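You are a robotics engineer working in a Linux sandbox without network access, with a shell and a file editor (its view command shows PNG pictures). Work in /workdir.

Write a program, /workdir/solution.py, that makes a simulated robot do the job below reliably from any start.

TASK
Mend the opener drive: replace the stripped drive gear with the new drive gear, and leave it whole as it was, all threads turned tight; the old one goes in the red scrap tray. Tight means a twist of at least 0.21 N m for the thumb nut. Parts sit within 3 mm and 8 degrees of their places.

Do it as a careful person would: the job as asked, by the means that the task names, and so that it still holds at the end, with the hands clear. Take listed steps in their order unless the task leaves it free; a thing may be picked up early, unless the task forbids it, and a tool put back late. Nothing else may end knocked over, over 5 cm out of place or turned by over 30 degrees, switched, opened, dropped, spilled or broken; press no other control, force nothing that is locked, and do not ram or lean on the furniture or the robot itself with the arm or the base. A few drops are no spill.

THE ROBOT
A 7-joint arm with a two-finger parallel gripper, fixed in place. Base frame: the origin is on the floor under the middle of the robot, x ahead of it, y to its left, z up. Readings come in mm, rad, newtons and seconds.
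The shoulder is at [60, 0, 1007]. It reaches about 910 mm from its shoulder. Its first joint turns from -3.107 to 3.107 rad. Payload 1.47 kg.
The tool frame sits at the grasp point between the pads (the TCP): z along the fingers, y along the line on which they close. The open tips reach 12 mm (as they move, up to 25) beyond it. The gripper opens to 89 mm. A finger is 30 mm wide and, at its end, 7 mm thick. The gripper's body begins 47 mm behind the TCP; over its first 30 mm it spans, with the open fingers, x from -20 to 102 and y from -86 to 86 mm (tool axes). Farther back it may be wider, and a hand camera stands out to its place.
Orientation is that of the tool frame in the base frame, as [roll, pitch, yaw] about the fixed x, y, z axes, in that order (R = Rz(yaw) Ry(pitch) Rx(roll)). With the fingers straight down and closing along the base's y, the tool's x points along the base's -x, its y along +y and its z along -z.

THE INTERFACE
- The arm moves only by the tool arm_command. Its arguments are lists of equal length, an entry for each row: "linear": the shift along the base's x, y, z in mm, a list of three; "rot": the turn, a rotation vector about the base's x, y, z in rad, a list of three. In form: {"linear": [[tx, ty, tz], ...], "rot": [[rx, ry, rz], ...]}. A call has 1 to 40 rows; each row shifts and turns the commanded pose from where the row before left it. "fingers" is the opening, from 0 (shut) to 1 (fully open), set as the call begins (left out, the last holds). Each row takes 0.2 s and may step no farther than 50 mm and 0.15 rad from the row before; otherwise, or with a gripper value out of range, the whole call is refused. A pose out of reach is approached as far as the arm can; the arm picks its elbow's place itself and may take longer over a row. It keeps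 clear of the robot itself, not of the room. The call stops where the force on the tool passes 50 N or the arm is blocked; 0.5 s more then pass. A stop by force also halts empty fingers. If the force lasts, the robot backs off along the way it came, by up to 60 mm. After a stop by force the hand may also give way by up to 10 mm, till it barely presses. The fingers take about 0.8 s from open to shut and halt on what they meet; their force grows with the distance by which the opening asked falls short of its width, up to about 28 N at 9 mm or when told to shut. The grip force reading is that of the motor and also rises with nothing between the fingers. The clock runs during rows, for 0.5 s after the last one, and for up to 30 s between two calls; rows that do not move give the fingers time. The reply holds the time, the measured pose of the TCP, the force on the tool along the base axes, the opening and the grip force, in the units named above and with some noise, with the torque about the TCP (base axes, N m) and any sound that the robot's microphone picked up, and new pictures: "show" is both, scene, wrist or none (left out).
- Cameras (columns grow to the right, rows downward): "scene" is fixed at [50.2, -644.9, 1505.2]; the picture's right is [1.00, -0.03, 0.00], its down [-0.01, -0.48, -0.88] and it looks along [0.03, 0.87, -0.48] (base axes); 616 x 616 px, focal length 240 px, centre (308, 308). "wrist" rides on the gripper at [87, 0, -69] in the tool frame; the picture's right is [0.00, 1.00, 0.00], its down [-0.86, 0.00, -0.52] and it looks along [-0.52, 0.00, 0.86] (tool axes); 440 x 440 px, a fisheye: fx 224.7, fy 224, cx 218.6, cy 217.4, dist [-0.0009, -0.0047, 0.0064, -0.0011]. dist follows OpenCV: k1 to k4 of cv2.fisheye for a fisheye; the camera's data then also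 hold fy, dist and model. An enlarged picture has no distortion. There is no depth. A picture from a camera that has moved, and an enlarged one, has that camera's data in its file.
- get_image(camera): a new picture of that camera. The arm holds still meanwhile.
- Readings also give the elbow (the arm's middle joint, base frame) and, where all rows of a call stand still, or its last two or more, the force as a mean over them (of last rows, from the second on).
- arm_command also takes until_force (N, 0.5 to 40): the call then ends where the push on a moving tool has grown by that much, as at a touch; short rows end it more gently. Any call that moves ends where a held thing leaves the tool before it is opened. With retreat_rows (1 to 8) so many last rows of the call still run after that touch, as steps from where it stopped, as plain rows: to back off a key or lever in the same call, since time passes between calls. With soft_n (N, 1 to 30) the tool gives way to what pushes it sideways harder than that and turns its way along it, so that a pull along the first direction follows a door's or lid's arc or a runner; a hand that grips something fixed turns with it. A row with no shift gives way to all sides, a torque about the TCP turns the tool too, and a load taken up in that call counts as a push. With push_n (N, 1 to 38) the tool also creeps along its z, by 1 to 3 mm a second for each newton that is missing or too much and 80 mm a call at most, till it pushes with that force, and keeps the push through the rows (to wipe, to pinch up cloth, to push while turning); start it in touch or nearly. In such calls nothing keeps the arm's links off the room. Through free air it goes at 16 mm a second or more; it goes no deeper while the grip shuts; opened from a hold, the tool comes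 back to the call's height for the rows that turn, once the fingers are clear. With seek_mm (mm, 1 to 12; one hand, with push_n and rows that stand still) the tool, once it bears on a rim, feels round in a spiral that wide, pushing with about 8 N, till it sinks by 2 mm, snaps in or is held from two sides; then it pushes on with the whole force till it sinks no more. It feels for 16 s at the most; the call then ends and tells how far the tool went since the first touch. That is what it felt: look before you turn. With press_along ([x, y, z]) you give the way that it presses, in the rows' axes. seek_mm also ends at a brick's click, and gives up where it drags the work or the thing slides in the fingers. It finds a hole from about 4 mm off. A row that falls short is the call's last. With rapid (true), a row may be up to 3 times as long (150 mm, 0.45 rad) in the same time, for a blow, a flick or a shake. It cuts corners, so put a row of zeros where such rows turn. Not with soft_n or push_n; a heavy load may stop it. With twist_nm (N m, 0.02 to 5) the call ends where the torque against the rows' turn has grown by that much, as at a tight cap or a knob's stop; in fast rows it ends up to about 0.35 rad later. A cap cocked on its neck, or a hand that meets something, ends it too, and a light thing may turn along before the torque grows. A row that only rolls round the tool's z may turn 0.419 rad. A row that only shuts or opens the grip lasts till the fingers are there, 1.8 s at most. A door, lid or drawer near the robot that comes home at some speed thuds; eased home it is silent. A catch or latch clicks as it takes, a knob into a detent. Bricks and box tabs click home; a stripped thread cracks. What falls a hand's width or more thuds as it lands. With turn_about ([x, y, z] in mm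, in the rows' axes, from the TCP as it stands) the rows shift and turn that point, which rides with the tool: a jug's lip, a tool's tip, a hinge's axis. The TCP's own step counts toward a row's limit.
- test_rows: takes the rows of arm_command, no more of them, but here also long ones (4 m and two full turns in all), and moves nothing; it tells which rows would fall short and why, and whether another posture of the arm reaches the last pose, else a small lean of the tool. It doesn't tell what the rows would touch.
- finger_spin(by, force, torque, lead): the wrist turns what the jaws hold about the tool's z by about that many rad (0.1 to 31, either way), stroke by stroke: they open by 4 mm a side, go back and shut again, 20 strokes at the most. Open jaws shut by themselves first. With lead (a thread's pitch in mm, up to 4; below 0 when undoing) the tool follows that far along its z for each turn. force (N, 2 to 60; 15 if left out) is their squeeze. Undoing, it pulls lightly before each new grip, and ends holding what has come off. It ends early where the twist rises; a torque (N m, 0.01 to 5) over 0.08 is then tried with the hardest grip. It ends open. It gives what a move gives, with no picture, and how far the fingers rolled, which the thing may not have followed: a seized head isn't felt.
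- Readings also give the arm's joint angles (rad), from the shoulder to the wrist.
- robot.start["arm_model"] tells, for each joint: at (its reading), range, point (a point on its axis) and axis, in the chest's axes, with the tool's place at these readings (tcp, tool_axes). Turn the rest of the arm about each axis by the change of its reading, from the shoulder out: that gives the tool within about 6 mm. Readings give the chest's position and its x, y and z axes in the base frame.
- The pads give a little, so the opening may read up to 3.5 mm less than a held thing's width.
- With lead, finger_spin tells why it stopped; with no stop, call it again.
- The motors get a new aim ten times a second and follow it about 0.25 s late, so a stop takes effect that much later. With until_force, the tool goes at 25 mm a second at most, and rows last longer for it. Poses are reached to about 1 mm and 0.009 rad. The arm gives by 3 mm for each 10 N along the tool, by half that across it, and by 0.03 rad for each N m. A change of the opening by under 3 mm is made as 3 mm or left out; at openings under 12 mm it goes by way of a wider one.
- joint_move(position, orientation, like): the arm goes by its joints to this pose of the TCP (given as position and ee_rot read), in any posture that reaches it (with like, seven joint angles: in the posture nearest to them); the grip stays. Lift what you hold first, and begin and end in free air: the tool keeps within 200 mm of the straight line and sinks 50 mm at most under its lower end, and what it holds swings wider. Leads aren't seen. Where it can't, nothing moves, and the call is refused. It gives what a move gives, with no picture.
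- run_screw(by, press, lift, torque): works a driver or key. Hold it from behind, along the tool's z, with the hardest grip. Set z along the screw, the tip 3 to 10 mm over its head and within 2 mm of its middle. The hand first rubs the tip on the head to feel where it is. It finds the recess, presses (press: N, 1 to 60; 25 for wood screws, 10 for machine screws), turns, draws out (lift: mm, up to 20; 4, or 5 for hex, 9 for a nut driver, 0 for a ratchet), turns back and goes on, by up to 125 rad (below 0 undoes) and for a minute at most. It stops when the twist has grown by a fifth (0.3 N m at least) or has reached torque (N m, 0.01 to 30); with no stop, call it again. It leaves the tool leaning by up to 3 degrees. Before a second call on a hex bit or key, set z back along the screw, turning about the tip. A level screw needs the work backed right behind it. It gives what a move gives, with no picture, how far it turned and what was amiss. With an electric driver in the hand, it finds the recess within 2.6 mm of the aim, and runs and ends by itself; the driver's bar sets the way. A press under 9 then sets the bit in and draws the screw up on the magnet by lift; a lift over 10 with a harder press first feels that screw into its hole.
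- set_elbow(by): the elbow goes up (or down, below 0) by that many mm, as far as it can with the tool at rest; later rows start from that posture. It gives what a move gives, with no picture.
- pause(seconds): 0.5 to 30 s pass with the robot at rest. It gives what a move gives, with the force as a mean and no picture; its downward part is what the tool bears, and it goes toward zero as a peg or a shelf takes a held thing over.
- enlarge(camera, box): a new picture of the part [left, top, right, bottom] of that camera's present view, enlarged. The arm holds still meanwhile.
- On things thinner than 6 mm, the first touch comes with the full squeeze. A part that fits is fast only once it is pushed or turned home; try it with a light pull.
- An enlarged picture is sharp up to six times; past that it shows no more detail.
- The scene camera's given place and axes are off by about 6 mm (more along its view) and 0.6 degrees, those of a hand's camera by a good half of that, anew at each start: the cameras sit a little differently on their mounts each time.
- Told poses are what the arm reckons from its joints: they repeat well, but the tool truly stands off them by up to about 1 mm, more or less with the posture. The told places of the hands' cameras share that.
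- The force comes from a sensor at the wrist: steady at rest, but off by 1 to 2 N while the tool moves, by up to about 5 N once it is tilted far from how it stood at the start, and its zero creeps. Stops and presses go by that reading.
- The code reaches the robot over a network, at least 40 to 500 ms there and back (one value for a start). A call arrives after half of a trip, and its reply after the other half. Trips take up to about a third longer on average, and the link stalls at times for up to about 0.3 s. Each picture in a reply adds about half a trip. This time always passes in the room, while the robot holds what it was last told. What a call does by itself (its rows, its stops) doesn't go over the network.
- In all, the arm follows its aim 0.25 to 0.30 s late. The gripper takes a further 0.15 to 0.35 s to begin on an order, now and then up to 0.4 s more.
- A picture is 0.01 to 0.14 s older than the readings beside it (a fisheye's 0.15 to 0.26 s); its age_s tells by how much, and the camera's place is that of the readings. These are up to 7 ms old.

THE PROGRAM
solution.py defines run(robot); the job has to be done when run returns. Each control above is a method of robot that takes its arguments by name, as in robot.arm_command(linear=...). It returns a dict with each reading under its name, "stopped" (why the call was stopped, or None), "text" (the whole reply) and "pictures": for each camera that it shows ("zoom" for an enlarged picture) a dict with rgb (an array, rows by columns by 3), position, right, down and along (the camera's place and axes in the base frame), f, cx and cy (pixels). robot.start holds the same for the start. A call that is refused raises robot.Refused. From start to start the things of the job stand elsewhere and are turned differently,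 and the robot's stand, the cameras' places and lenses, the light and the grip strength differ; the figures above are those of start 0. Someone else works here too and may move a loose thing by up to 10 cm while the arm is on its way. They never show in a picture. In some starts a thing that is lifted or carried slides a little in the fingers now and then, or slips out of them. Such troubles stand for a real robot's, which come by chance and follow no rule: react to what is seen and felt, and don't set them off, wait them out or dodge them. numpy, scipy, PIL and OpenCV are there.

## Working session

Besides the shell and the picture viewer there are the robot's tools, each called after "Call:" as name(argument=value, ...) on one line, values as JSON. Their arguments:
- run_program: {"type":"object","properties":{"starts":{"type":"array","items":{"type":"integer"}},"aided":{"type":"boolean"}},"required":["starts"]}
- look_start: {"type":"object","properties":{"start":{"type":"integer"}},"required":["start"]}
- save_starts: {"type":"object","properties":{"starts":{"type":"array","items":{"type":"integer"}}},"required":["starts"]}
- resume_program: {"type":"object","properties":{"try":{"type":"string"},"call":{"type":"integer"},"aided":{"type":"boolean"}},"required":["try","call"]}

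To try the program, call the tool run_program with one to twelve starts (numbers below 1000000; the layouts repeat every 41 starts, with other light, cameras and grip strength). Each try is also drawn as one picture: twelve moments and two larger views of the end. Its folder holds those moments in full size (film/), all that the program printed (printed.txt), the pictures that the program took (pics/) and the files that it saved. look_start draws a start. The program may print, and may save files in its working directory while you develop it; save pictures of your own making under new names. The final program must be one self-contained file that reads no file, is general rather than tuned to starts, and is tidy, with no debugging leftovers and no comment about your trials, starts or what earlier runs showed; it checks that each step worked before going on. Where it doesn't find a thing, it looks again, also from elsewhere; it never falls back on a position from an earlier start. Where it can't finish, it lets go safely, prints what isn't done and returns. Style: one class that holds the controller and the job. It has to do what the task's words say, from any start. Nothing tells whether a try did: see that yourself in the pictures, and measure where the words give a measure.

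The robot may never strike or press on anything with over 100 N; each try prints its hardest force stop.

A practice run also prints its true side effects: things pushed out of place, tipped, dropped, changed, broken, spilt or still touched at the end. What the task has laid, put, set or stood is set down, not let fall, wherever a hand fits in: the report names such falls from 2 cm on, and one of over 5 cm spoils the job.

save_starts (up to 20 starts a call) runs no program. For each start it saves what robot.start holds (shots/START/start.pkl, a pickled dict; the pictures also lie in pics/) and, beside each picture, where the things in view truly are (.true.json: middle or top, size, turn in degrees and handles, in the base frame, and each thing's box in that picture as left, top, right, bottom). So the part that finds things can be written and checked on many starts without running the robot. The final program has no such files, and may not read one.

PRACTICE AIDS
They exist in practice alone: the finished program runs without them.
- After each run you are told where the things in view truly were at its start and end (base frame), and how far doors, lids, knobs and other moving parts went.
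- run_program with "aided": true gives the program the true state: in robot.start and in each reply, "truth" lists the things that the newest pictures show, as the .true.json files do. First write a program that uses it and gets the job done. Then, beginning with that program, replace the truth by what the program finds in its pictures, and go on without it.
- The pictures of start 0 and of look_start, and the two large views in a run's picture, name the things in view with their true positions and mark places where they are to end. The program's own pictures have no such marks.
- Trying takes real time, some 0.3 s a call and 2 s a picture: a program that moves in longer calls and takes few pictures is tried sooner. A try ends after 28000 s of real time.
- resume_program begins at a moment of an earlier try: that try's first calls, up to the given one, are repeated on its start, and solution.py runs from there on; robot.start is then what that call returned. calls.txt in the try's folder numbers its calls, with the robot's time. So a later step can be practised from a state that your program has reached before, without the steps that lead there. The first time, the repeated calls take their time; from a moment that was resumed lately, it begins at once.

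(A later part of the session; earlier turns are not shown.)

```bash
cd /workdir; for d in runs/018_*; do echo $d; grep -E "^(!!|FAIL|INS|seek|LEAN)" $d/printed.txt | cut -c1-130; grep -E "^HAND (lift|hover|low|in_)" $d/printed.txt | awk '{printf "%s ", $2; $1="";$2="";$3=""; print}' | sed 's/truth.*//' | awk '{printf "%s| ", $0} END{print ""}' | tr -s ' '; grep "^tight" $d/printed.txt | sed 's/.*T \[[^,]*, [^,]*, \([^]]*\)\].*/\1/' | tr '\n' ' '; echo; done
```

```text
runs/018_start0
INS t 342.9 p [490.1, 502.3, 835.7] r [-3.138, -0.003, 1.155] F [-0.7, -0.7, 2.8] T [-0.06, 0.01, -0.02] w 26.0 ff 28.0 q7 -0.265 
INS t 375.8 p [488.2, 502.4, 851.4] r [-3.14, -0.004, 2.361] F [-1.7, -2.0, 5.3] T [-0.09, 0.06, -0.03] w 22.0 ff 27.6 q7 -1.389  
INS t 405.1 p [487.8, 502.5, 849.9] r [-3.142, -0.004, 2.361] F [-0.2, -0.5, 2.6] T [-0.05, 0.07, 0.0] w 36.0 ff 28.1 q7 -1.382  
INS t 431.8 p [487.0, 502.9, 863.8] r [-3.142, -0.004, 2.361] F [-0.7, -0.5, 3.2] T [-0.09, 0.04, 0.0] w 32.0 ff 28.1 q7 -1.379  
INS t 457.0 p [487.6, 501.4, 887.8] r [-3.141, -0.005, 2.869] F [-2.6, -4.6, 4.5] T [-0.06, 0.13, -0.01] w 29.2 ff 28.0 q7 -1.861 
lift_nut [-0.7 0.4 21. ] tilt 1 yaw -165 w 28.8 | low_nut [-0.6 0.2 20.9] tilt 1 yaw -165 w 28.8 | lift_limit [-0.3 0.7 18.2] tilt 0 yaw 0 w 32.0 | low_limit [-0.2 -0.1 18.9] tilt 0 yaw 0 w 32.0 | lift_bracket [ 0.2 0.2 19.9] tilt 0 yaw 0 w 36.0 | low_bracket [ 0.1 0.4 20.4] tilt 0 yaw 0 w 36.0 | lift_bush [-0.7 -0.1 21.7] tilt 0 yaw 0 w 22.0 | low_bush [-0.8 0.6 21.9] tilt 0 yaw 0 w 22.0 | lift_old [-0.2 -0.4 29.8] tilt 0 yaw 0 w 28.0 | low_old [-0.1 -0.7 31.4] tilt 0 yaw 0 w 28.0 | lift_new [ 0.3 0.1 31.4] tilt 0 yaw -111 w 26.0 | hover_new [-0.9 -1.2 31.9] tilt 0 yaw -111 w 26.0 | in_new [-1.2 -1.7 31.7] tilt 0 yaw -111 w 26.0 | lift_bush [ 0.3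 0.3 22.4] tilt 0 yaw 0 w 22.0 | hover_bush [ 0.3 -0.7 22. ] tilt 0 yaw 0 w 22.0 | in_bush [ 0.5 0.3 22.4] tilt 0 yaw 0 w 22.0 | lift_bracket [-0.9 0.6 20.7] tilt 0 yaw 0 w 36.0 | hover_bracket [-1.1 0.1 20.6] tilt 0 yaw 0 w 36.0 | in_bracket [-0.6 -0.2 19.9] tilt 0 yaw 0 w 36.0 | lift_limit [-1.1 0.3 19.9] tilt 0 yaw 0 w 32.0 | hover_limit [-1.6 0.2 19.6] tilt 0 yaw 0 w 32.0 | in_limit [-1.4 0.1 19.8] tilt 0 yaw 0 w 32.0 | lift_nut [-0.4 0.1 20.6] tilt 0 yaw -165 w 28.8 | hover_nut [ 0.5 -0.3 20.6] tilt 0 yaw -165 w 28.8 | in_nut [-0.3 0.7 20.8] tilt 0 yaw -165 w 29.2 | 
0.06 0.09 0.03 0.05 0.05 0.01 0.12 0.15 0.19 0.19 0.15 0.22 0.23 0.38 0.19 0.32 0.26 0.18 0.22 0.17 0.16 0.15 0.19 0.13 0.11 0.05 -0.01 0.01 0.11 0.2 
runs/018_start2
!!DROP low_nut {'name': 'thumb nut', 'centre': [296.0, 394.0, 884.0], 'size': [30.0, 30.0, 12.0], 'yaw': -17.0, 'tilt': 5, 'foot_t
FAIL dropped nut
lift_nut [ 0.3 -0.2 22.1] tilt 5 yaw 28 w 30.1 | low_nut [ -0.3 -1.6 -37.2] tilt 5 yaw 28 w 0.0 | 

runs/018_start3
INS t 320.0 p [417.4, 360.4, 834.5] r [-3.14, 0.0, 0.837] F [-0.8, -0.1, 2.2] T [-0.1, -0.05, 0.01] w 28.0 ff 28.2 q7 -0.017  
INS t 350.8 p [417.2, 361.4, 851.0] r [3.14, 0.0, 2.36] F [-0.7, -0.7, 6.3] T [-0.1, 0.07, 0.02] w 22.1 ff 27.6 q7 -1.496  
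INS t 379.2 p [417.4, 361.1, 850.2] r [3.14, 0.0, 2.358] F [-1.1, -0.6, 3.2] T [0.05, 0.18, 0.05] w 36.0 ff 27.8 q7 -1.485  
INS t 405.3 p [417.3, 360.9, 863.3] r [-3.141, 0.0, 2.36] F [0.3, 0.1, 2.4] T [-0.05, 0.05, 0.02] w 32.0 ff 27.7 q7 -1.489  
INS t 429.7 p [416.8, 361.0, 887.9] r [-3.142, -0.002, 2.759] F [-0.5, -0.7, 1.4] T [-0.03, 0.11, 0.0] w 29.6 ff 28.5 q7 -1.888  
lift_nut [ 0.6 -0.4 22.2] tilt 0 yaw 56 w 30.1 | low_nut [ 0.5 0.4 22.2] tilt 0 yaw 56 w 30.1 | lift_limit [ 0.3 0.2 18.3] tilt 0 yaw 0 w 32.0 | low_limit [-0.4 -0. 18.6] tilt 0 yaw 0 w 32.0 | lift_bracket [-0.5 -0.2 20.2] tilt 0 yaw 0 w 36.0 | low_bracket [ 0.3 -0.3 20.2] tilt 0 yaw 0 w 36.0 | lift_bush [-0.1 0.2 22.6] tilt 0 yaw 0 w 22.1 | low_bush [-0.8 -0.7 22.7] tilt 0 yaw 0 w 22.1 | lift_old [ 0.6 -0.2 30.4] tilt 0 yaw 0 w 28.0 | low_old [ 0.6 -0.1 30.7] tilt 0 yaw 0 w 28.0 | lift_new [ 0.1 -0.7 30.6] tilt 0 yaw 87 w 28.0 | hover_new [ 0.2 -0.2 30.1] tilt 0 yaw 87 w 28.0 | in_new [ 0.8 0.1 30.5] tilt 0 yaw 87 w 28.0 | lift_bush [-0.3 0.2 22. ] tilt 0 yaw 0 w 22.1 | hover_bush [ 0.2 0.2 21.7] tilt 0 yaw 0 w 22.1 | in_bush [-0.1 -0.5 22. ] tilt 0 yaw 0 w 22.1 | lift_bracket [-0.3 0.3 20. ] tilt 0 yaw 0 w 36.0 | hover_bracket [ 0.3 0.2 20.5] tilt 0 yaw 0 w 36.0 | in_bracket [ 0.2 -0.4 20.2] tilt 0 yaw 0 w 36.0 | lift_limit [ 0.4 0.3 19.7] tilt 0 yaw 0 w 32.0 | hover_limit [ 0. -0.1 19.7] tilt 0 yaw 0 w 32.0 | in_limit [ 0.3 -0.1 19.3] tilt 0 yaw 0 w 32.0 | lift_nut [ 0.8 -0.4 20.6] tilt 0 yaw 55 w 30.1 | hover_nut [-0.1 -0.5 21.4] tilt 0 yaw 55 w 30.1 | in_nut [-0.2 0.1 20.9] tilt 0 yaw 52 w 29.6 | 
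0.28 0.2 0.23 0.35 0.37 0.31 0.35 0.27 0.35 0.24 0.32 0.15 0.28 0.11 0.23 0.15 0.19 0.13 0.13 0.07 0.01 0.19 0.18 0.38 0.29 0.3 0.29 0.31 0.29 0.31 
runs/018_start4
INS t 325.4 p [453.0, 395.8, 834.8] r [-3.138, 0.0, 2.479] F [-1.1, -1.2, 3.2] T [0.02, 0.0, 0.0] w 27.7 ff 27.8 q7 -1.562  
INS t 354.6 p [453.2, 396.4, 851.3] r [-3.138, 0.002, 2.358] F [-0.7, -0.8, 0.1] T [0.08, -0.1, 0.01] w 22.1 ff 27.9 q7 -1.435 sto
INS t 382.2 p [453.0, 396.8, 851.8] r [-3.142, 0.012, 2.356] F [-3.7, -0.8, 5.8] T [-0.28, -0.26, -0.06] w 36.1 ff 27.6 q7 -1.412 
INS t 408.6 p [453.4, 396.1, 862.7] r [3.141, 0.002, 2.356] F [-2.3, -2.7, 5.4] T [0.04, -0.01, -0.01] w 31.9 ff 28.2 q7 -1.419  
INS t 433.2 p [453.1, 395.9, 888.1] r [3.141, 0.004, 2.827] F [-2.0, -1.9, 3.2] T [-0.02, 0.0, 0.01] w 29.7 ff 27.9 q7 -1.871  
lift_nut [ 0.1 0.3 20.4] tilt 0 yaw 7 w 29.7 | low_nut [ 0.4 -0.2 20.8] tilt 0 yaw 7 w 29.7 | lift_limit [ 0.1 0. 19.5] tilt 0 yaw 0 w 31.9 | low_limit [-0.1 -0.2 19.8] tilt 0 yaw 0 w 31.9 | lift_bracket [ 1. -0.6 20.7] tilt 0 yaw 0 w 36.1 | low_bracket [ 0.1 0.9 21. ] tilt 3 yaw 0 w 36.1 | lift_bush [ 0.3 -0.5 21.6] tilt 0 yaw 0 w 22.1 | low_bush [ 0.6 -0.1 21.7] tilt 0 yaw 0 w 22.1 | lift_old [ 0.1 -0.1 30.8] tilt 0 yaw 0 w 28.0 | low_old [-0.1 0. 30.9] tilt 0 yaw 0 w 28.0 | lift_new [ 0.2 0. 30.9] tilt 0 yaw -7 w 27.7 | hover_new [ 0.6 0.1 31.4] tilt 0 yaw -8 w 27.7 | in_new [ 0.1 0.3 30.8] tilt 0 yaw -8 w 27.7 | lift_bush [ 0.5 -0.2 21.8] tilt 0 yaw 0 w 22.1 | hover_bush [ 0.1 0. 22.4] tilt 0 yaw 0 w 22.1 | in_bush [ 0.6 0.4 22.3] tilt 0 yaw 0 w 22.1 | lift_bracket [-0.6 0. 20.4] tilt 7 yaw 0 w 36.1 | hover_bracket [-0.5 -0.4 20.9] tilt 7 yaw 0 w 36.1 | in_bracket [ 0.4 0.1 20.8] tilt 2 yaw 0 w 36.1 | lift_limit [-0. 0.1 18.5] tilt 0 yaw 0 w 31.9 | hover_limit [ 0.3 0.2 19.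 ] tilt 0 yaw 0 w 31.9 | in_limit [ 0.2 -0.4 18.7] tilt 0 yaw 0 w 31.9 | lift_nut [ 0.4 -0.1 21.4] tilt 0 yaw 7 w 29.7 | hover_nut [ 0.4 -0.2 21.2] tilt 0 yaw 7 w 29.7 | in_nut [ 0.2 0.1 21.1] tilt 0 yaw 8 w 29.7 | 
0.15 0.18 0.32 0.29 0.37 0.27 0.24 0.21 0.22 0.23 0.22 0.22 0.2 0.18 0.11 0.12 0.06 0.02 0.03 0.14 0.15 0.23 0.24 0.36 0.29 0.19 0.2 0.18 0.28 0.18 
runs/018_start5
INS t 371.5 p [417.1, 431.5, 835.0] r [-3.14, -0.001, 0.665] F [-0.2, -0.3, 2.8] T [-0.11, 0.05, 0.0] w 27.5 ff 28.1 q7 0.195  
INS t 408.6 p [417.5, 431.4, 851.6] r [3.14, -0.002, 2.356] F [0.1, 0.3, 0.4] T [0.0, -0.01, 0.0] w 21.9 ff 28.1 q7 -1.41 stopped 
INS t 442.1 p [417.7, 431.4, 850.7] r [3.138, -0.002, 2.356] F [-0.9, 0.1, 5.6] T [-0.12, 0.11, 0.01] w 35.9 ff 27.9 q7 -1.405  
!!DROP lift_limit {'name': 'limit gear', 'centre': [346.0, 352.0, 748.0], 'size': [32.0, 32.0, 16.0], 'yaw': -13.0, 'tilt': 0, 'fo
INS t 493.7 p [418.0, 431.4, 863.0] r [3.142, -0.002, 2.356] F [-2.7, -3.7, 7.8] T [-0.08, 0.07, 0.0] w 32.1 ff 27.9 q7 -1.382  
!!DROP lift_nut {'name': 'thumb nut', 'centre': [302.0, 399.0, 746.0], 'size': [30.0, 30.0, 12.0], 'yaw': -39.0, 'tilt': 0, 'foot_
INS t 544.9 p [417.4, 431.3, 888.2] r [-3.141, 0.002, 2.878] F [-0.3, -0.2, 5.0] T [-0.05, 0.04, 0.0] w 29.7 ff 27.4 q7 -1.862  
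lift_nut [-0. -0.2 21. ] tilt 0 yaw 4 w 30.0 | low_nut [-0.1 -0.1 21.5] tilt 0 yaw 4 w 30.0 | lift_limit [ 0.1 0.5 18.4] tilt 0 yaw 0 w 32.1 | low_limit [ 0.2 0.2 18.1] tilt 0 yaw 0 w 32.1 | lift_bracket [-0.5 0.2 19.7] tilt 0 yaw 0 w 35.9 | low_bracket [-0.4 0.4 19.3] tilt 0 yaw 0 w 35.9 | lift_bush [ 0.7 -0.1 22.3] tilt 0 yaw 0 w 21.9 | low_bush [ 0.6 -0. 21.8] tilt 0 yaw 0 w 21.9 | lift_old [-0.3 -0.5 30.6] tilt 0 yaw 0 w 28.1 | low_old [ 0.4 -0.4 30.6] tilt 0 yaw 0 w 28.1 | lift_new [ 0.5 0.1 31.2] tilt 0 yaw -83 w 27.5 | hover_new [ 0.6 -0.2 30.5] tilt 0 yaw -83 w 27.5 | in_new [-0.4 0.4 31. ] tilt 0 yaw -83 w 27.5 | lift_bush [ 0.2 0.3 22.4] tilt 0 yaw 0 w 21.9 | hover_bush [-0.5 0.1 22.1] tilt 0 yaw 0 w 21.9 | in_bush [-0.7 0. 22.6] tilt 0 yaw 0 w 21.9 | lift_bracket [-0. -0. 20.6] tilt 0 yaw 0 w 35.9 | hover_bracket [ 0.1 0.1 20.8] tilt 0 yaw 0 w 35.9 | in_bracket [ 0.2 0.6 20.7] tilt 0 yaw 0 w 35.9 | lift_limit [-1.4 3.5 56.7] tilt 0 yaw 32 w 0.0 | lift_limit [ 0.5 -0.6 19. ] tilt 0 yaw 32 w 32.1 | hover_limit [ 1.2 -0.3 18.7] tilt 0 yaw 32 w 32.1 | in_limit [ 1.1 -0.3 19. ] tilt 0 yaw 32 w 32.1 | lift_nut [-1.2 6.6 79.3] tilt 0 yaw 6 w 0.0 | lift_nut [ 0.7 0.4 21. ] tilt 0 yaw 6 w 29.7 | hover_nut [ 0.5 0.5 20.4] tilt 0 yaw 6 w 29.7 | in_nut [ 0.4 -0.4 21.2] tilt 0 yaw 6 w 29.7 | 
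0.2 0.18 0.25 0.25 0.29 0.3 0.28 0.26 0.28 0.22 0.15 0.18 0.13 0.1 0.05 0.1 0.08 0.05 0.04 0.14 0.23 0.26 0.37 0.25 0.32 0.22 0.21 0.08 0.29 0.22 
runs/018_start6
LEAN [635. 415. 758.]
!!MOVED lean_done bronze bushing [591.0, 343.0, 747.0] -45.0 -> [587.0, 330.0, 747.0] -30.0 0 time 420.7
INS t 462.8 p [488.3, 502.3, 836.4] r [-3.14, 0.0, 1.768] F [-2.2, -1.5, 4.0] T [-0.08, -0.06, 0.0] w 27.3 ff 27.6 q7 -0.873  
INS t 503.2 p [488.0, 502.5, 851.0] r [-3.141, 0.001, 2.356] F [-2.5, -2.3, 6.5] T [-0.04, -0.03, 0.0] w 21.1 ff 28.2 q7 -1.419  
INS t 543.5 p [488.0, 502.6, 850.2] r [-3.14, 0.0, 2.358] F [-1.3, 0.3, 3.0] T [-0.2, -0.23, -0.02] w 36.0 ff 28.3 q7 -1.417  
INS t 579.8 p [488.2, 502.2, 863.3] r [-3.139, 0.0, 2.356] F [-2.3, -2.2, 6.8] T [-0.12, 0.0, -0.01] w 31.9 ff 28.4 q7 -1.408  
INS t 615.5 p [487.7, 502.1, 887.9] r [-3.138, 0.0, 2.849] F [-1.8, -0.8, 4.4] T [-0.19, 0.04, 0.01] w 29.1 ff 28.0 q7 -1.864  
lift_nut [-0.4 0.1 21.6] tilt 2 yaw -175 w 30.1 | low_nut [-0.2 0.5 21. ] tilt 2 yaw -175 w 30.1 | lift_limit [-0.3 -0. 19.7] tilt 0 yaw 0 w 31.9 | low_limit [-0.1 -0.3 19. ] tilt 0 yaw 0 w 31.9 | lift_bracket [ 0.1 -0.2 20.1] tilt 0 yaw 0 w 36.0 | low_bracket [ 0.6 -0.4 20.5] tilt 0 yaw 0 w 36.0 | lift_bush [-0.3 -0. 22. ] tilt 0 yaw 0 w 22.0 | low_bush [-0.1 -0.5 21.5] tilt 0 yaw 0 w 22.0 | lift_old [ 0.2 -0.3 30.3] tilt 0 yaw 0 w 27.9 | low_old [ 0.3 0.1 31.2] tilt 0 yaw 0 w 27.9 | lift_new [-0.6 -0.7 31.8] tilt 3 yaw 34 w 27.6 | hover_new [-0.3 -0.5 31.4] tilt 3 yaw 34 w 27.6 | in_new [-0.2 -0.3 32.4] tilt 2 yaw 34 w 27.3 | lift_bush [-0.1 -0.5 22. ] tilt 0 yaw 15 w 21.1 | hover_bush [ 0.2 0.2 21.9] tilt 0 yaw 15 w 21.1 | in_bush [ 0.4 0.4 22. ] tilt 0 yaw 15 w 21.1 | lift_bracket [-0.8 0.1 20.8] tilt 0 yaw 0 w 36.0 | hover_bracket [ 0.1 0.5 20.4] tilt 0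 yaw 0 w 36.0 | in_bracket [ 0.3 0.3 20.2] tilt 0 yaw 0 w 36.0 | lift_limit [ 1.1 -0.3 19. ] tilt 0 yaw 0 w 31.9 | hover_limit [ 0.4 -0.5 18.8] tilt 0 yaw 0 w 31.9 | in_limit [ 0.7 0.5 19.3] tilt 0 yaw 0 w 31.9 | lift_nut [-0.6 -0.1 21.1] tilt 0 yaw -175 w 29.4 | hover_nut [-0.8 0.2 20.5] tilt 0 yaw -175 w 29.4 | in_nut [-0.3 0.1 20.9] tilt 0 yaw -162 w 29.1 | 
0.03 0.04 0.05 0.09 0.11 0.16 0.09 0.16 0.19 0.24 0.22 0.37 0.28 0.2 0.2 0.21 0.19 0.17 0.21 0.24 0.15 0.2 0.15 0.12 0.12 -0.03 0.03 0.11 0.2 0.18 
```

```bash
cd /workdir; cat > show.py <<'E'
import sys,cv2,numpy as np,pickle,re
out=sys.argv[1]; n=int(sys.argv[2]); pat=sys.argv[3]; ims=[]
for r in sys.argv[4:]:
    for d in pickle.load(open(f'runs/{r}/data.pkl','rb')):
        if re.fullmatch(pat,d['tag']):
            im=cv2.resize(d['pic']['rgb'][:,:,::-1].copy(),(440,440)); cv2.putText(im,r+' '+d['tag'],(4,14),0,0.45,(0,255,255),1); ims.append(im)
while len(ims)%n: ims.append(np.zeros_like(ims[0]))
im=np.vstack([np.hstack(ims[i:i+n]) for i in range(0,len(ims),n)])
if im.shape[1]>1800: im=cv2.resize(im,None,fx=1800/im.shape[1],fy=1800/im.shape[1],interpolation=cv2.INTER_AREA)
cv2.imwrite(out,im)
E
python3 show.py pics/m.png 4 'over_nut|low_nut.*|drop.*|fail|lift_nut' 018_start2
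```

```text
(no output)
```

View /workdir/pics/m.png

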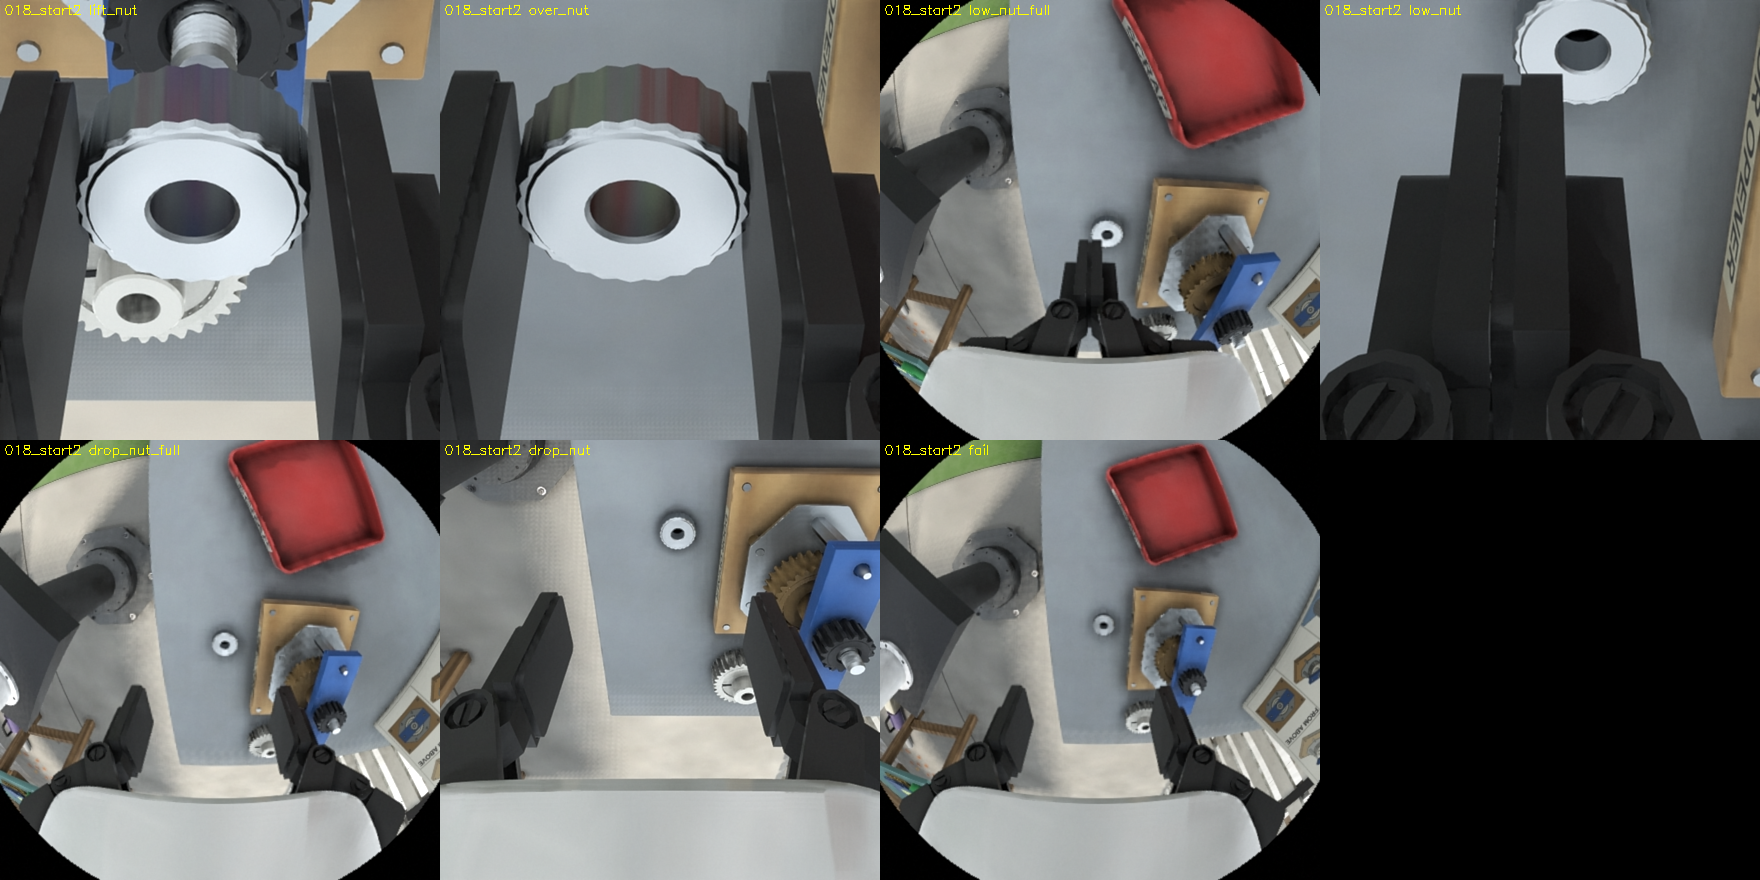

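```bash
cd /workdir; ls; cat common.py; cat aided.py
```

```text
aided.py
common.py
m.py
mech.py
ortho.py
pics
runs
shots
show.py
solution.py
start0
tab.py
import numpy as np, cv2, pickle
from scipy.spatial.transform import Rotation as Rot

def tool_R(heading, pitch=0.0):
    # heading: direction (rad) in which the camera looks (tool -x); pitch leans the fingers toward the heading
    return (Rot.from_euler('z', heading) * Rot.from_euler('y', -pitch) * Rot.from_euler('xyz', [np.pi, 0, np.pi])).as_matrix()

class X:
    def __init__(s, robot):
        s.r = robot; s.last = robot.start; s.n = 0; s.log = []
    def pose(s):
        return np.array(s.last['position']), Rot.from_euler('xyz', s.last['ee_rot']).as_matrix()
    def say(s, tag=''):
        l = s.last
        print(tag, 't', l['time_s'], 'p', l['position'], 'r', l['ee_rot'], 'F', l['force'], 'T', l['torque'], 'w', l['grip_width'], 'ff', l['finger_force'], 'stop', l['stopped'])
    def go(s, p, R=None, step=30, **kw):
        p0, R0 = s.pose()
        if R is None: R = R0
        d = np.array(p, float) - p0
        w = Rot.from_matrix(R @ R0.T).as_rotvec()
        n = int(max(1, np.ceil(np.linalg.norm(d) / step), np.ceil(np.linalg.norm(w) / 0.13)))
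        n = min(n, 40)
        s.last = s.r.arm_command(linear=[(d / n).tolist()] * n + [[0,0,0]]*(n<39), rot=[(w / n).tolist()] * n+ [[0,0,0]]*(n<39), **kw)
        s.say('go')
        return s.last
    def grip(s, mm, n=5):
        s.last = s.r.arm_command(linear=[[0,0,0]]*n, rot=[[0,0,0]]*n, fingers=float(np.clip(mm/89,0,1)))
        s.say('grip')
    def snap(s, name, box=None):
        r = s.r.get_image(camera='wrist') if box is None else s.r.enlarge(camera='wrist', box=box)
        p = list(r['pictures'].values())[0]
        pickle.dump((p, s.last['position'], s.last['ee_rot'], r.get('truth')), open(name + '.pkl', 'wb'))
        cv2.imwrite(name + '.png', p['rgb'][:, :, ::-1])
        return p
    def look(s, name, P, half):
        p = s.snap(name + '_full')
        u = project(p, np.array([P], float))[0]
        return s.snap(name, [int(u[0]-half), int(u[1]-half), int(u[0]+half), int(u[1]+half)])

def project(c, P):
    d = np.asarray(P, float) - c['position']
    x, y, z = d @ c['right'], d @ c['down'], d @ c['along']
    if c.get('model') == 'fisheye':
        r = np.hypot(x, y) + 1e-9; th = np.arctan2(r, z); k = c['dist']
        td = th * (1 + k[0]*th**2 + k[1]*th**4 + k[2]*th**6 + k[3]*th**8)
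        return np.stack([c['cx'] + c['f']*td*x/r, c['cy'] + c['fy']*td*y/r], -1)
    return np.stack([c['cx'] + c['f']*x/z, c['cy'] + c.get('fy', c['f'])*y/z], -1)

def tr(x, *names):
    r = x.r.get_image(camera='wrist')
    print('   TRUTH', [(q['name'], q.get('centre'), q['yaw'], q.get('tilt')) for q in r['truth'] if q['name'] in names])

def rel(x, d=(0,0,0), w=(0,0,0), n=1, still=2, tag='rel', **kw):
    x.last = x.r.arm_command(linear=[(np.array(d,float)/n).tolist()]*n + [[0,0,0]]*still, rot=[(np.array(w,float)/n).tolist()]*n + [[0,0,0]]*still, **kw)
    x.say(tag)
    return x.last

def fine(x, p, R, n=3, tol=0.25):
    for i in range(n):
        x.go(p, R)
        if np.linalg.norm(x.pose()[0]-p) < tol: break

def down(x, d, f=3, step=2):
    n = int(np.ceil(d/step))
    x.last = x.r.arm_command(linear=[[0,0,-d/n]]*n, rot=[[0,0,0]]*n, until_force=f)
    x.say('down')
import numpy as np, cv2, pickle
from scipy.spatial.transform import Rotation as Rot
Z=np.array([0,0,1.])
def wrap(a): return (a+np.pi)%(2*np.pi)-np.pi
def tool_R(h, pitch=0.0, roll=0.0):
    return (Rot.from_euler('ZYX', [h,-pitch,roll]) * Rot.from_euler('xyz', [np.pi, 0, np.pi])).as_matrix()
def project(c, P):
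    d = np.asarray(P, float) - c['position']
    x, y, z = d @ c['right'], d @ c['down'], d @ c['along']
    r = np.hypot(x, y) + 1e-9; th = np.arctan2(r, z); k = c['dist']
    td = th * (1 + k[0]*th**2 + k[1]*th**4 + k[2]*th**6 + k[3]*th**8)
    return np.stack([c['cx'] + c['f']*td*x/r, c['cy'] + c['fy']*td*y/r], -1)
def tip(w): return np.interp(w,[0,18,24,30,36,44,50,60,76,89],[24.1,25.2,25.1,24.7,24.2,23.4,22.8,21.1,16.9,12.4])
NAMES={'nut':'thumb nut','limit':'limit gear','bracket':'shaft bracket','bush':'bronze bushing','old':'stripped drive gear','new':'new drive gear','tray':'red scrap tray'}
# width, height, seat, tip height above the part's foot
PART={'nut':(30,12,852,2),'limit':(32,16,836,2.5),'bracket':(36,10,825,1.5),'bush':(22,14,822,4.3),'old':(28,36,786,24),'new':(28,36,786,24)}
class Drop(Exception): pass
class J:
    def __init__(s, robot):
        s.r=robot; s.last=robot.start; s.data=[]; s.T={}
        p,R=s.pose(); c=s.lens=robot.start['pictures']['wrist']
        s.mp=R.T@(c['position']-p); s.mR=R.T@np.array([c['right'],c['down'],c['along']]).T
        s.note(robot.start,'start')
    def note(s,r,tag):
        for t in r.get('truth') or []:
            o=s.T.get(t['name'])
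            if o and t['name'] in NAMES.values() and 'centre' in t and t['name']!=getattr(s,'held',None) and np.linalg.norm(np.array(t['centre'])-o['centre'])>3: print('!!MOVED',tag,t['name'],o['centre'],o['yaw'],'->',t['centre'],t['yaw'],t['tilt'],'time',s.last['time_s'])
            s.T[t['name']]=t
    def pose(s): return np.array(s.last['position']), Rot.from_euler('xyz', s.last['ee_rot']).as_matrix()
    def say(s, tag=''):
        l = s.last
        print(tag, 't', l['time_s'], 'p', l['position'], 'r', l['ee_rot'], 'F', l['force'], 'T', l['torque'], 'w', l['grip_width'], 'ff', l['finger_force'], 'q7', l['joint angles'][6], (l['stopped'] or '')[:150], [x for x in l['text'].split('\n') if x.split(':')[0] not in ('time_s','position','ee_rot','force','mean force','torque','grip_width','finger_force','joint angles','elbow','chest position','chest axes',"joints allow a turn about the tool's z of") and not x.startswith('stopped')] or '')
    def rows(s, lin, rot, tag='', **kw):
        s.last = s.r.arm_command(linear=np.array(lin,float).tolist(), rot=np.array(rot,float).tolist(), **kw)
        st=s.last['stopped']; p,R=s.pose()
        if st and 'row\'s line' in st:
            tot=np.sum(lin,0); L=np.linalg.norm(tot)
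            if L>1e-6: s.cmd = s.cmd + tot/L*((p-s.cmd)@tot/L)
        elif st or 'soft_n' in kw or 'push_n' in kw:
            s.cmd=p; s.CR=R
        else:
            s.cmd = s.cmd+np.sum(lin,0)
            for w in rot: s.CR = Rot.from_rotvec(w).as_matrix()@s.CR
        if tag: s.say(tag)
        return s.last
    def sync(s):
        p,R=s.pose(); e=s.cmd-p; w=Rot.from_matrix(s.CR@R.T).as_rotvec()
        s.cmd=p+np.clip(e,-0.6,0.6); s.CR=Rot.from_rotvec(np.clip(w,-0.006,0.006)).as_matrix()@R
        return np.abs(e).max()>0.9 or np.abs(w).max()>0.009
    def line(s,p,R=None,step=30,tag='line',**kw):
        R=s.CR if R is None else R
        d=np.array(p,float)-s.cmd; w=Rot.from_matrix(R@s.CR.T).as_rotvec()
        n=int(min(40,max(1,np.ceil(np.linalg.norm(d)/step),np.ceil(np.linalg.norm(w)/0.13))))
        return s.rows([d/n]*n,[w/n]*n,tag,**kw)
    def head(s): return np.arctan2(s.CR[0,1]*-1, s.CR[1,1])
    def roll(s,a,dz=0,step=0.35,tag='roll',**kw):
        n=int(min(40,max(1,np.ceil(abs(a)/step))))
        return s.rows([Z*dz/n]*n,[(-s.CR[:,2] if step>0.15 else Z)*a/n]*n,tag,**kw)
    def q7(s): return s.last['joint angles'][6]
    def turn(s,h):
        a=wrap(h-s.head())
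        if abs(s.q7()-a)>np.pi: a-=np.sign(a)*2*np.pi
        if abs(a)>0.5: s.roll(a,tag='',step=0.14)
    def to(s,p,R=None,fine=False,**kw):
        R=s.CR if R is None else R
        s.line(p,R,tag='to',**kw)
        if s.last['stopped']: return
        if s.sync() and fine: s.line(p,R,tag='fix'); s.sync()
    def grip(s,w): s.rows([Z*0],[Z*0],'grip',fingers=float(w/89))
    def shot(s,tag,P=None,rad=None):
        if P is None: r=s.r.get_image(camera='wrist')
        else:
            p,R=s.pose(); A=R@s.mR
            c=dict(s.lens,position=p+R@s.mp,right=A[:,0],down=A[:,1],along=A[:,2])
            q=project(c,P); h=max(37,c['f']*np.arctan(rad/np.linalg.norm(P-c['position'])))
            q=np.clip(q,h,440-h)
            r=s.r.enlarge(camera='wrist',box=[int(q[0]-h),int(q[1]-h),int(q[0]-h)+int(2*h),int(q[1]-h)+int(2*h)])
        s.note(r,tag)
        s.data.append(dict(tag=tag,pic=list(r['pictures'].values())[0],pos=s.last['position'],rot=s.last['ee_rot'],w=s.last['grip_width'],truth=dict(s.T),seen=[t['name'] for t in r.get('truth') or []]))
    def where(s,n): return np.array(s.T[NAMES[n]]['centre'],float)
    def wait(s): s.last=s.r.pause(seconds=0.5)
    def inhand(s,n,tag):
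        s.shot(tag+'_full')
        p,R=s.pose(); t=s.T[NAMES[n]]
        o=R.T@(np.array(t['centre'])-p)
        print('HAND',tag,n,np.round(o,1),'tilt',t['tilt'],'yaw',round(np.degrees(wrap(np.radians(t['yaw'])-s.head()))),'w',s.last['grip_width'], 'truth', t['centre'])
        s.shot(tag,p-Z*(25 if n in('old','new') else 18),48 if n in('old','new','bracket') else 26)
        if np.linalg.norm(o)>45 or s.last['grip_width']<10:
            s.wait(); s.grip(70); s.to([*s.cmd[:2],905]); s.wait(); s.shot('drop_'+n+'_full'); t=s.T[NAMES[n]]
            s.shot('drop_'+n,np.array(t['centre']),70)
            print('!!DROP',tag,t,'rel',(np.array(t['centre'])-s.C)@np.array([s.U,s.V]).T,'time',s.last['time_s'])
            if t['tilt']>5 or t['foot_top_z'][0]>745: raise RuntimeError('dropped '+n)
            raise Drop()
        return np.array(t['centre'])-p
    def spot(s,n):
        obs=[(s.where(k),r) for k,r in (('new',36),('tray',88),('nut',16),('limit',16),('bush',15)) if NAMES[k] in s.T and s.where(k)[2]<790]
        if s.where('bracket')[2]<790: obs+=[(s.where('bracket')+s.U*k,22) for k in (-45,-22,0,22,45)]
        best=None
        for u in range(-120,215,5):
            for v in range(-130,50,5):
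                pts=[(u+k,v) for k in ((-45,-22,0,22,45) if n=='bracket' else (0,))]
                cl=min(np.hypot(max(abs(a)-80,0),max(abs(b)-60,0))-22 for a,b in pts)
                if max(a for a,b in pts)>205 or np.hypot(*((s.C+s.U*u+s.V*v)[:2]-[60,0]))>680: continue
                if v>-110 and u<185: continue
                for o,r in obs: cl=min(cl,min(np.linalg.norm((s.C+s.U*a+s.V*b-o)[:2])-r-22 for a,b in pts))
                sc=min(cl,25)-0.02*np.hypot(u+60,v)
                if best is None or sc>best[0]: best=(sc,u,v)
        print('spot',n,best)
        return s.C+s.U*best[1]+s.V*best[2]
    def pick(s,n,h=None):
        w,H,seat,g=PART[n]; h=s.h0 if h is None else h
        s.held=None
        for k in range(3):
            c=s.where(n)
            if np.hypot(c[0]-60,c[1])>700:
                az=np.arctan2(c[1],c[0]-60); out=np.array([np.cos(az),np.sin(az),0]); L=tool_R(az+np.pi,-0.35)
                print('LEAN',c)
                s.to([*(c-out*100)[:2],905],tool_R(h0:=s.h0),fingers=(w+14)/89); s.turn(az+np.pi)
                G=c+Z*(g-H/2+8)-L[:,2]*(tip(w)-3)
                s.to(G-L[:,2]*80,L); s.shot('lean_hi'); s.to(G,L,step=8,fine=True); s.shot('lean_lo'); s.held=NAMES[n]; s.grip(0); s.to(G+Z*10,step=5); s.inhand(n,'lean')
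                s.to(G+Z*10-out*70,step=10); s.line(G-Z*5-out*70,step=1.5,until_force=3); s.grip(w+14); s.to(s.cmd-L[:,2]*60); s.shot('lean_done'); s.held=None; s.to([*s.cmd[:2],905],tool_R(az+np.pi)); s.turn(h); c=s.where(n)
            s.to([*c[:2],905],tool_R(h),fingers=(w+14)/89); s.shot('pick_%s_hi'%n)
            s.shot('pick_%s_hiz'%n,c,110)
            if np.linalg.norm(s.where(n)-c)<3: break
        if c[2]<790:
            s.to([*c[:2],c[2]+H/2+45]); s.wait(); s.shot('pick_%s_lo'%n,c,w/2+14 if n not in('new','bracket') else 50); s.shot('pick_%s_lof'%n)
            c=s.where(n)
        else: c[:2]=s.C[:2]
        s.to([*c[:2],c[2]-H/2+g+tip(w)],fine=True,step=8)
        s.held=NAMES[n]
        s.grip(0); s.inhand(n,'grip_'+n)
        s.to([*c[:2],900+(20 if n in('old','new') else 0)],step=6); s.inhand(n,'lift_'+n)
    def park(s,n,P=None,floor=740):
        w,H,seat,g=PART[n]
        P=s.spot(n) if P is None else P
        s.to([*P[:2],s.cmd[2]],tool_R(s.h0),step=20); s.inhand(n,'over_'+n)
        z=floor+g+tip(w)
        s.to([*P[:2],z+10],step=15); s.inhand(n,'low_'+n)
        s.line([*P[:2],z-8],step=1.5,until_force=3,tag='down')
        s.grip(w+12); s.to([*P[:2],z+45]); s.wait(); s.shot('parked_%s_full'%n); s.shot('parked_'+n,np.array([*P[:2],750]),w/2+14 if n not in('old','bracket') else 50); s.held=None
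        s.to([*P[:2],905])
    def fit(s,n,h=None):
        w,H,seat,g=PART[n]; h=s.h0 if h is None else h
        z0=864+g+tip(w)+8
        s.to([*s.C[:2],max(z0,s.cmd[2])],tool_R(h),step=20); s.wait()
        o=s.inhand(n,'hover_'+n); o[:2]*=np.abs(o[:2])>1.0
        A=np.array([*(s.C-o)[:2],0])
        s.to(A+Z*z0,fine=True)
        if n=='nut': s.roll(s.q7()+1.9); s.sync(); seat+=9.4
        z=seat+H/2-o[2]
        for k in range(6):
            s.line([*s.cmd[:2],z-3],step=2,until_force=10,tag='INS')
            if s.pose()[0][2]<z+1.2: break
            s.rows([Z*0]*10,[Z*0]*10,'seek',push_n=8,soft_n=2)
            if s.pose()[0][2]<z+1.2: break
        s.inhand(n,'in_'+n)
        if n!='nut':
            s.grip(w+12); s.to(s.C+Z*905); s.wait(); s.shot('fitted_%s_full'%n); s.shot('fitted_'+n,s.C+Z*830,50); s.held=None
            print('FITTED',s.T[NAMES[n]])
    def unscrew(s):
        s.to(s.C+Z*905,tool_R(s.h0),fingers=42/89); s.roll(s.q7()-2.0); z=878.7
        s.held=NAMES['nut']
        for k in range(14):
            s.to(s.C+Z*z,fine=True,step=8); s.grip(0)
            s.line(s.cmd+Z*1.3,tag='')
            a=s.q7()+2.0; s.roll(a,a*1.5/2/np.pi,step=0.3); z+=a*1.5/2/np.pi
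            s.rows([Z*1.5,Z*0,Z*0],[Z*0]*3,'test')
            if s.last['force'][2]>-2.5: break
            s.line(s.cmd-Z*2.8,tag=''); s.grip(42); s.roll(s.q7()-2.0,step=0.4,tag=''); s.sync()
        s.to(s.C+Z*905,step=5); s.turn(s.h0); s.to(s.C+Z*905,tool_R(s.h0)); s.inhand('nut','lift_nut')
    def screw(s):
        z=s.pose()[0][2]
        for k in range(14):
            s.line([*s.cmd[:2],z-1.2],tag='')
            a=s.q7()-2.0; q=s.q7()
            s.roll(a,a*1.5/2/np.pi,step=0.2,twist_nm=0.13)
            z-=(s.q7()-q)*1.5/2/np.pi
            if s.last['stopped']: break
            s.line(s.cmd+Z*1.2,tag=''); s.grip(42); s.roll(s.q7()+2.0,step=0.4,tag=''); s.sync(); s.to(s.C+Z*z,tool_R(s.head()),fine=True); s.grip(0)
        for i in range(30):
            s.rows([Z*0]*3,[-Z*0.03,Z*0,Z*0],'tight')
            if s.last['torque'][2]>0.4: break
        s.grip(42); s.to(s.C+Z*905); s.turn(s.h0); s.to(s.C+Z*905,tool_R(s.h0)); s.wait(); s.shot('end_full'); s.shot('end',s.C+Z*850,40)
    def run(s):
        b=s.T['shaft bracket']; s.C=np.array([*b['centre'][:2],0.]); s.h0=h0=np.radians(b['yaw'])
        s.U=np.array([np.cos(h0),np.sin(h0),0]); s.V=np.cross(Z,s.U)
        p=s.C-s.V*60+Z*1010; az=np.arctan2(p[1],p[0]-60); R=tool_R(h0)
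        s.last=s.r.joint_move(position=p.tolist(),orientation=Rot.from_matrix(R).as_euler('xyz').tolist(),like=[az,0.3,0,1.4,0,1.4,wrap(az-h0-np.pi)]); s.cmd=p; s.CR=R; s.say('jm'); print(s.last['joint angles'])
        s.wait(); s.shot('ov0'); s.shot('ov0z',s.C+Z*800,110)
        for i,(dh,du,dv,z,pitch,roll) in enumerate([(0,0,0,960,0,0),(0,0,0,900,0,0),(0,-30,0,925,0.35,0),(0,30,0,935,-0.35,0),(-1.6,0,0,900,0,0),(-1.6,0,-30,935,0,0.3),(-1.6,30,0,935,0,-0.3),(-3.14,0,0,900,0,0),(-3.14,0,30,960,0,0)]):
            if i==3: s.to(s.C+Z*935,tool_R(h0))
            s.turn(h0+dh); s.to(s.C+s.U*du+s.V*dv+Z*z,tool_R(h0+dh,pitch,roll)); s.wait()
            s.shot('cal%d'%i,s.C+Z*845,70); s.shot('calz%d'%i,s.C+Z*864,22)
        for i,(dh,du,dv) in enumerate([(-3.14,-140,-70),(-3.14,100,-60),(0,140,-80),(0,0,-110)]):
            s.to([*s.cmd[:2],1000]); s.turn(h0+dh); s.to(s.C+s.U*du+s.V*dv+Z*1000,tool_R(h0+dh)); s.wait(); s.shot('sv%d'%i); s.shot('svz%d'%i,s.C+s.U*du+s.V*dv+Z*740,190)
        def again(f):
            for k in range(4):
                try: return f()
                except Drop: pass
        try: s.unscrew(); s.park('nut')
        except Drop: pass
        for n in ('limit','bracket','bush'):
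            try: s.pick(n); s.park(n)
            except Drop: pass
        again(lambda:(s.pick('old'), s.shot('tray_look'), s.park('old',s.where('tray'),744)))
        s.to(s.C+Z*905); s.wait(); s.shot('bare',s.C+Z*820,50); s.shot('bare_full')
        def new():
            s.turn(h0); s.pick('new'); s.turn(h0)
            d=wrap(2*(np.radians(s.T[NAMES['new']]['yaw'])-h0))/2
            h=h0-d if -d<0.4 else h0-d-np.pi
            s.to(s.C+Z*s.cmd[2],step=20); s.turn(h); s.fit('new',h); s.turn(h0)
        again(new)
        for n in ('bush','bracket','limit','nut'): again(lambda:(s.pick(n,np.radians(s.T[NAMES[n]]['yaw']) if n=='bracket' else None), s.fit(n)))
        s.screw()
def run(robot):
    j=J(robot)
    try: j.run()
    except RuntimeError as e:
        print('FAIL',e); j.wait(); j.wait(); j.to([*j.cmd[:2],960]); j.shot('fail')
    finally: pickle.dump(j.data,open('data.pkl','wb'))
```

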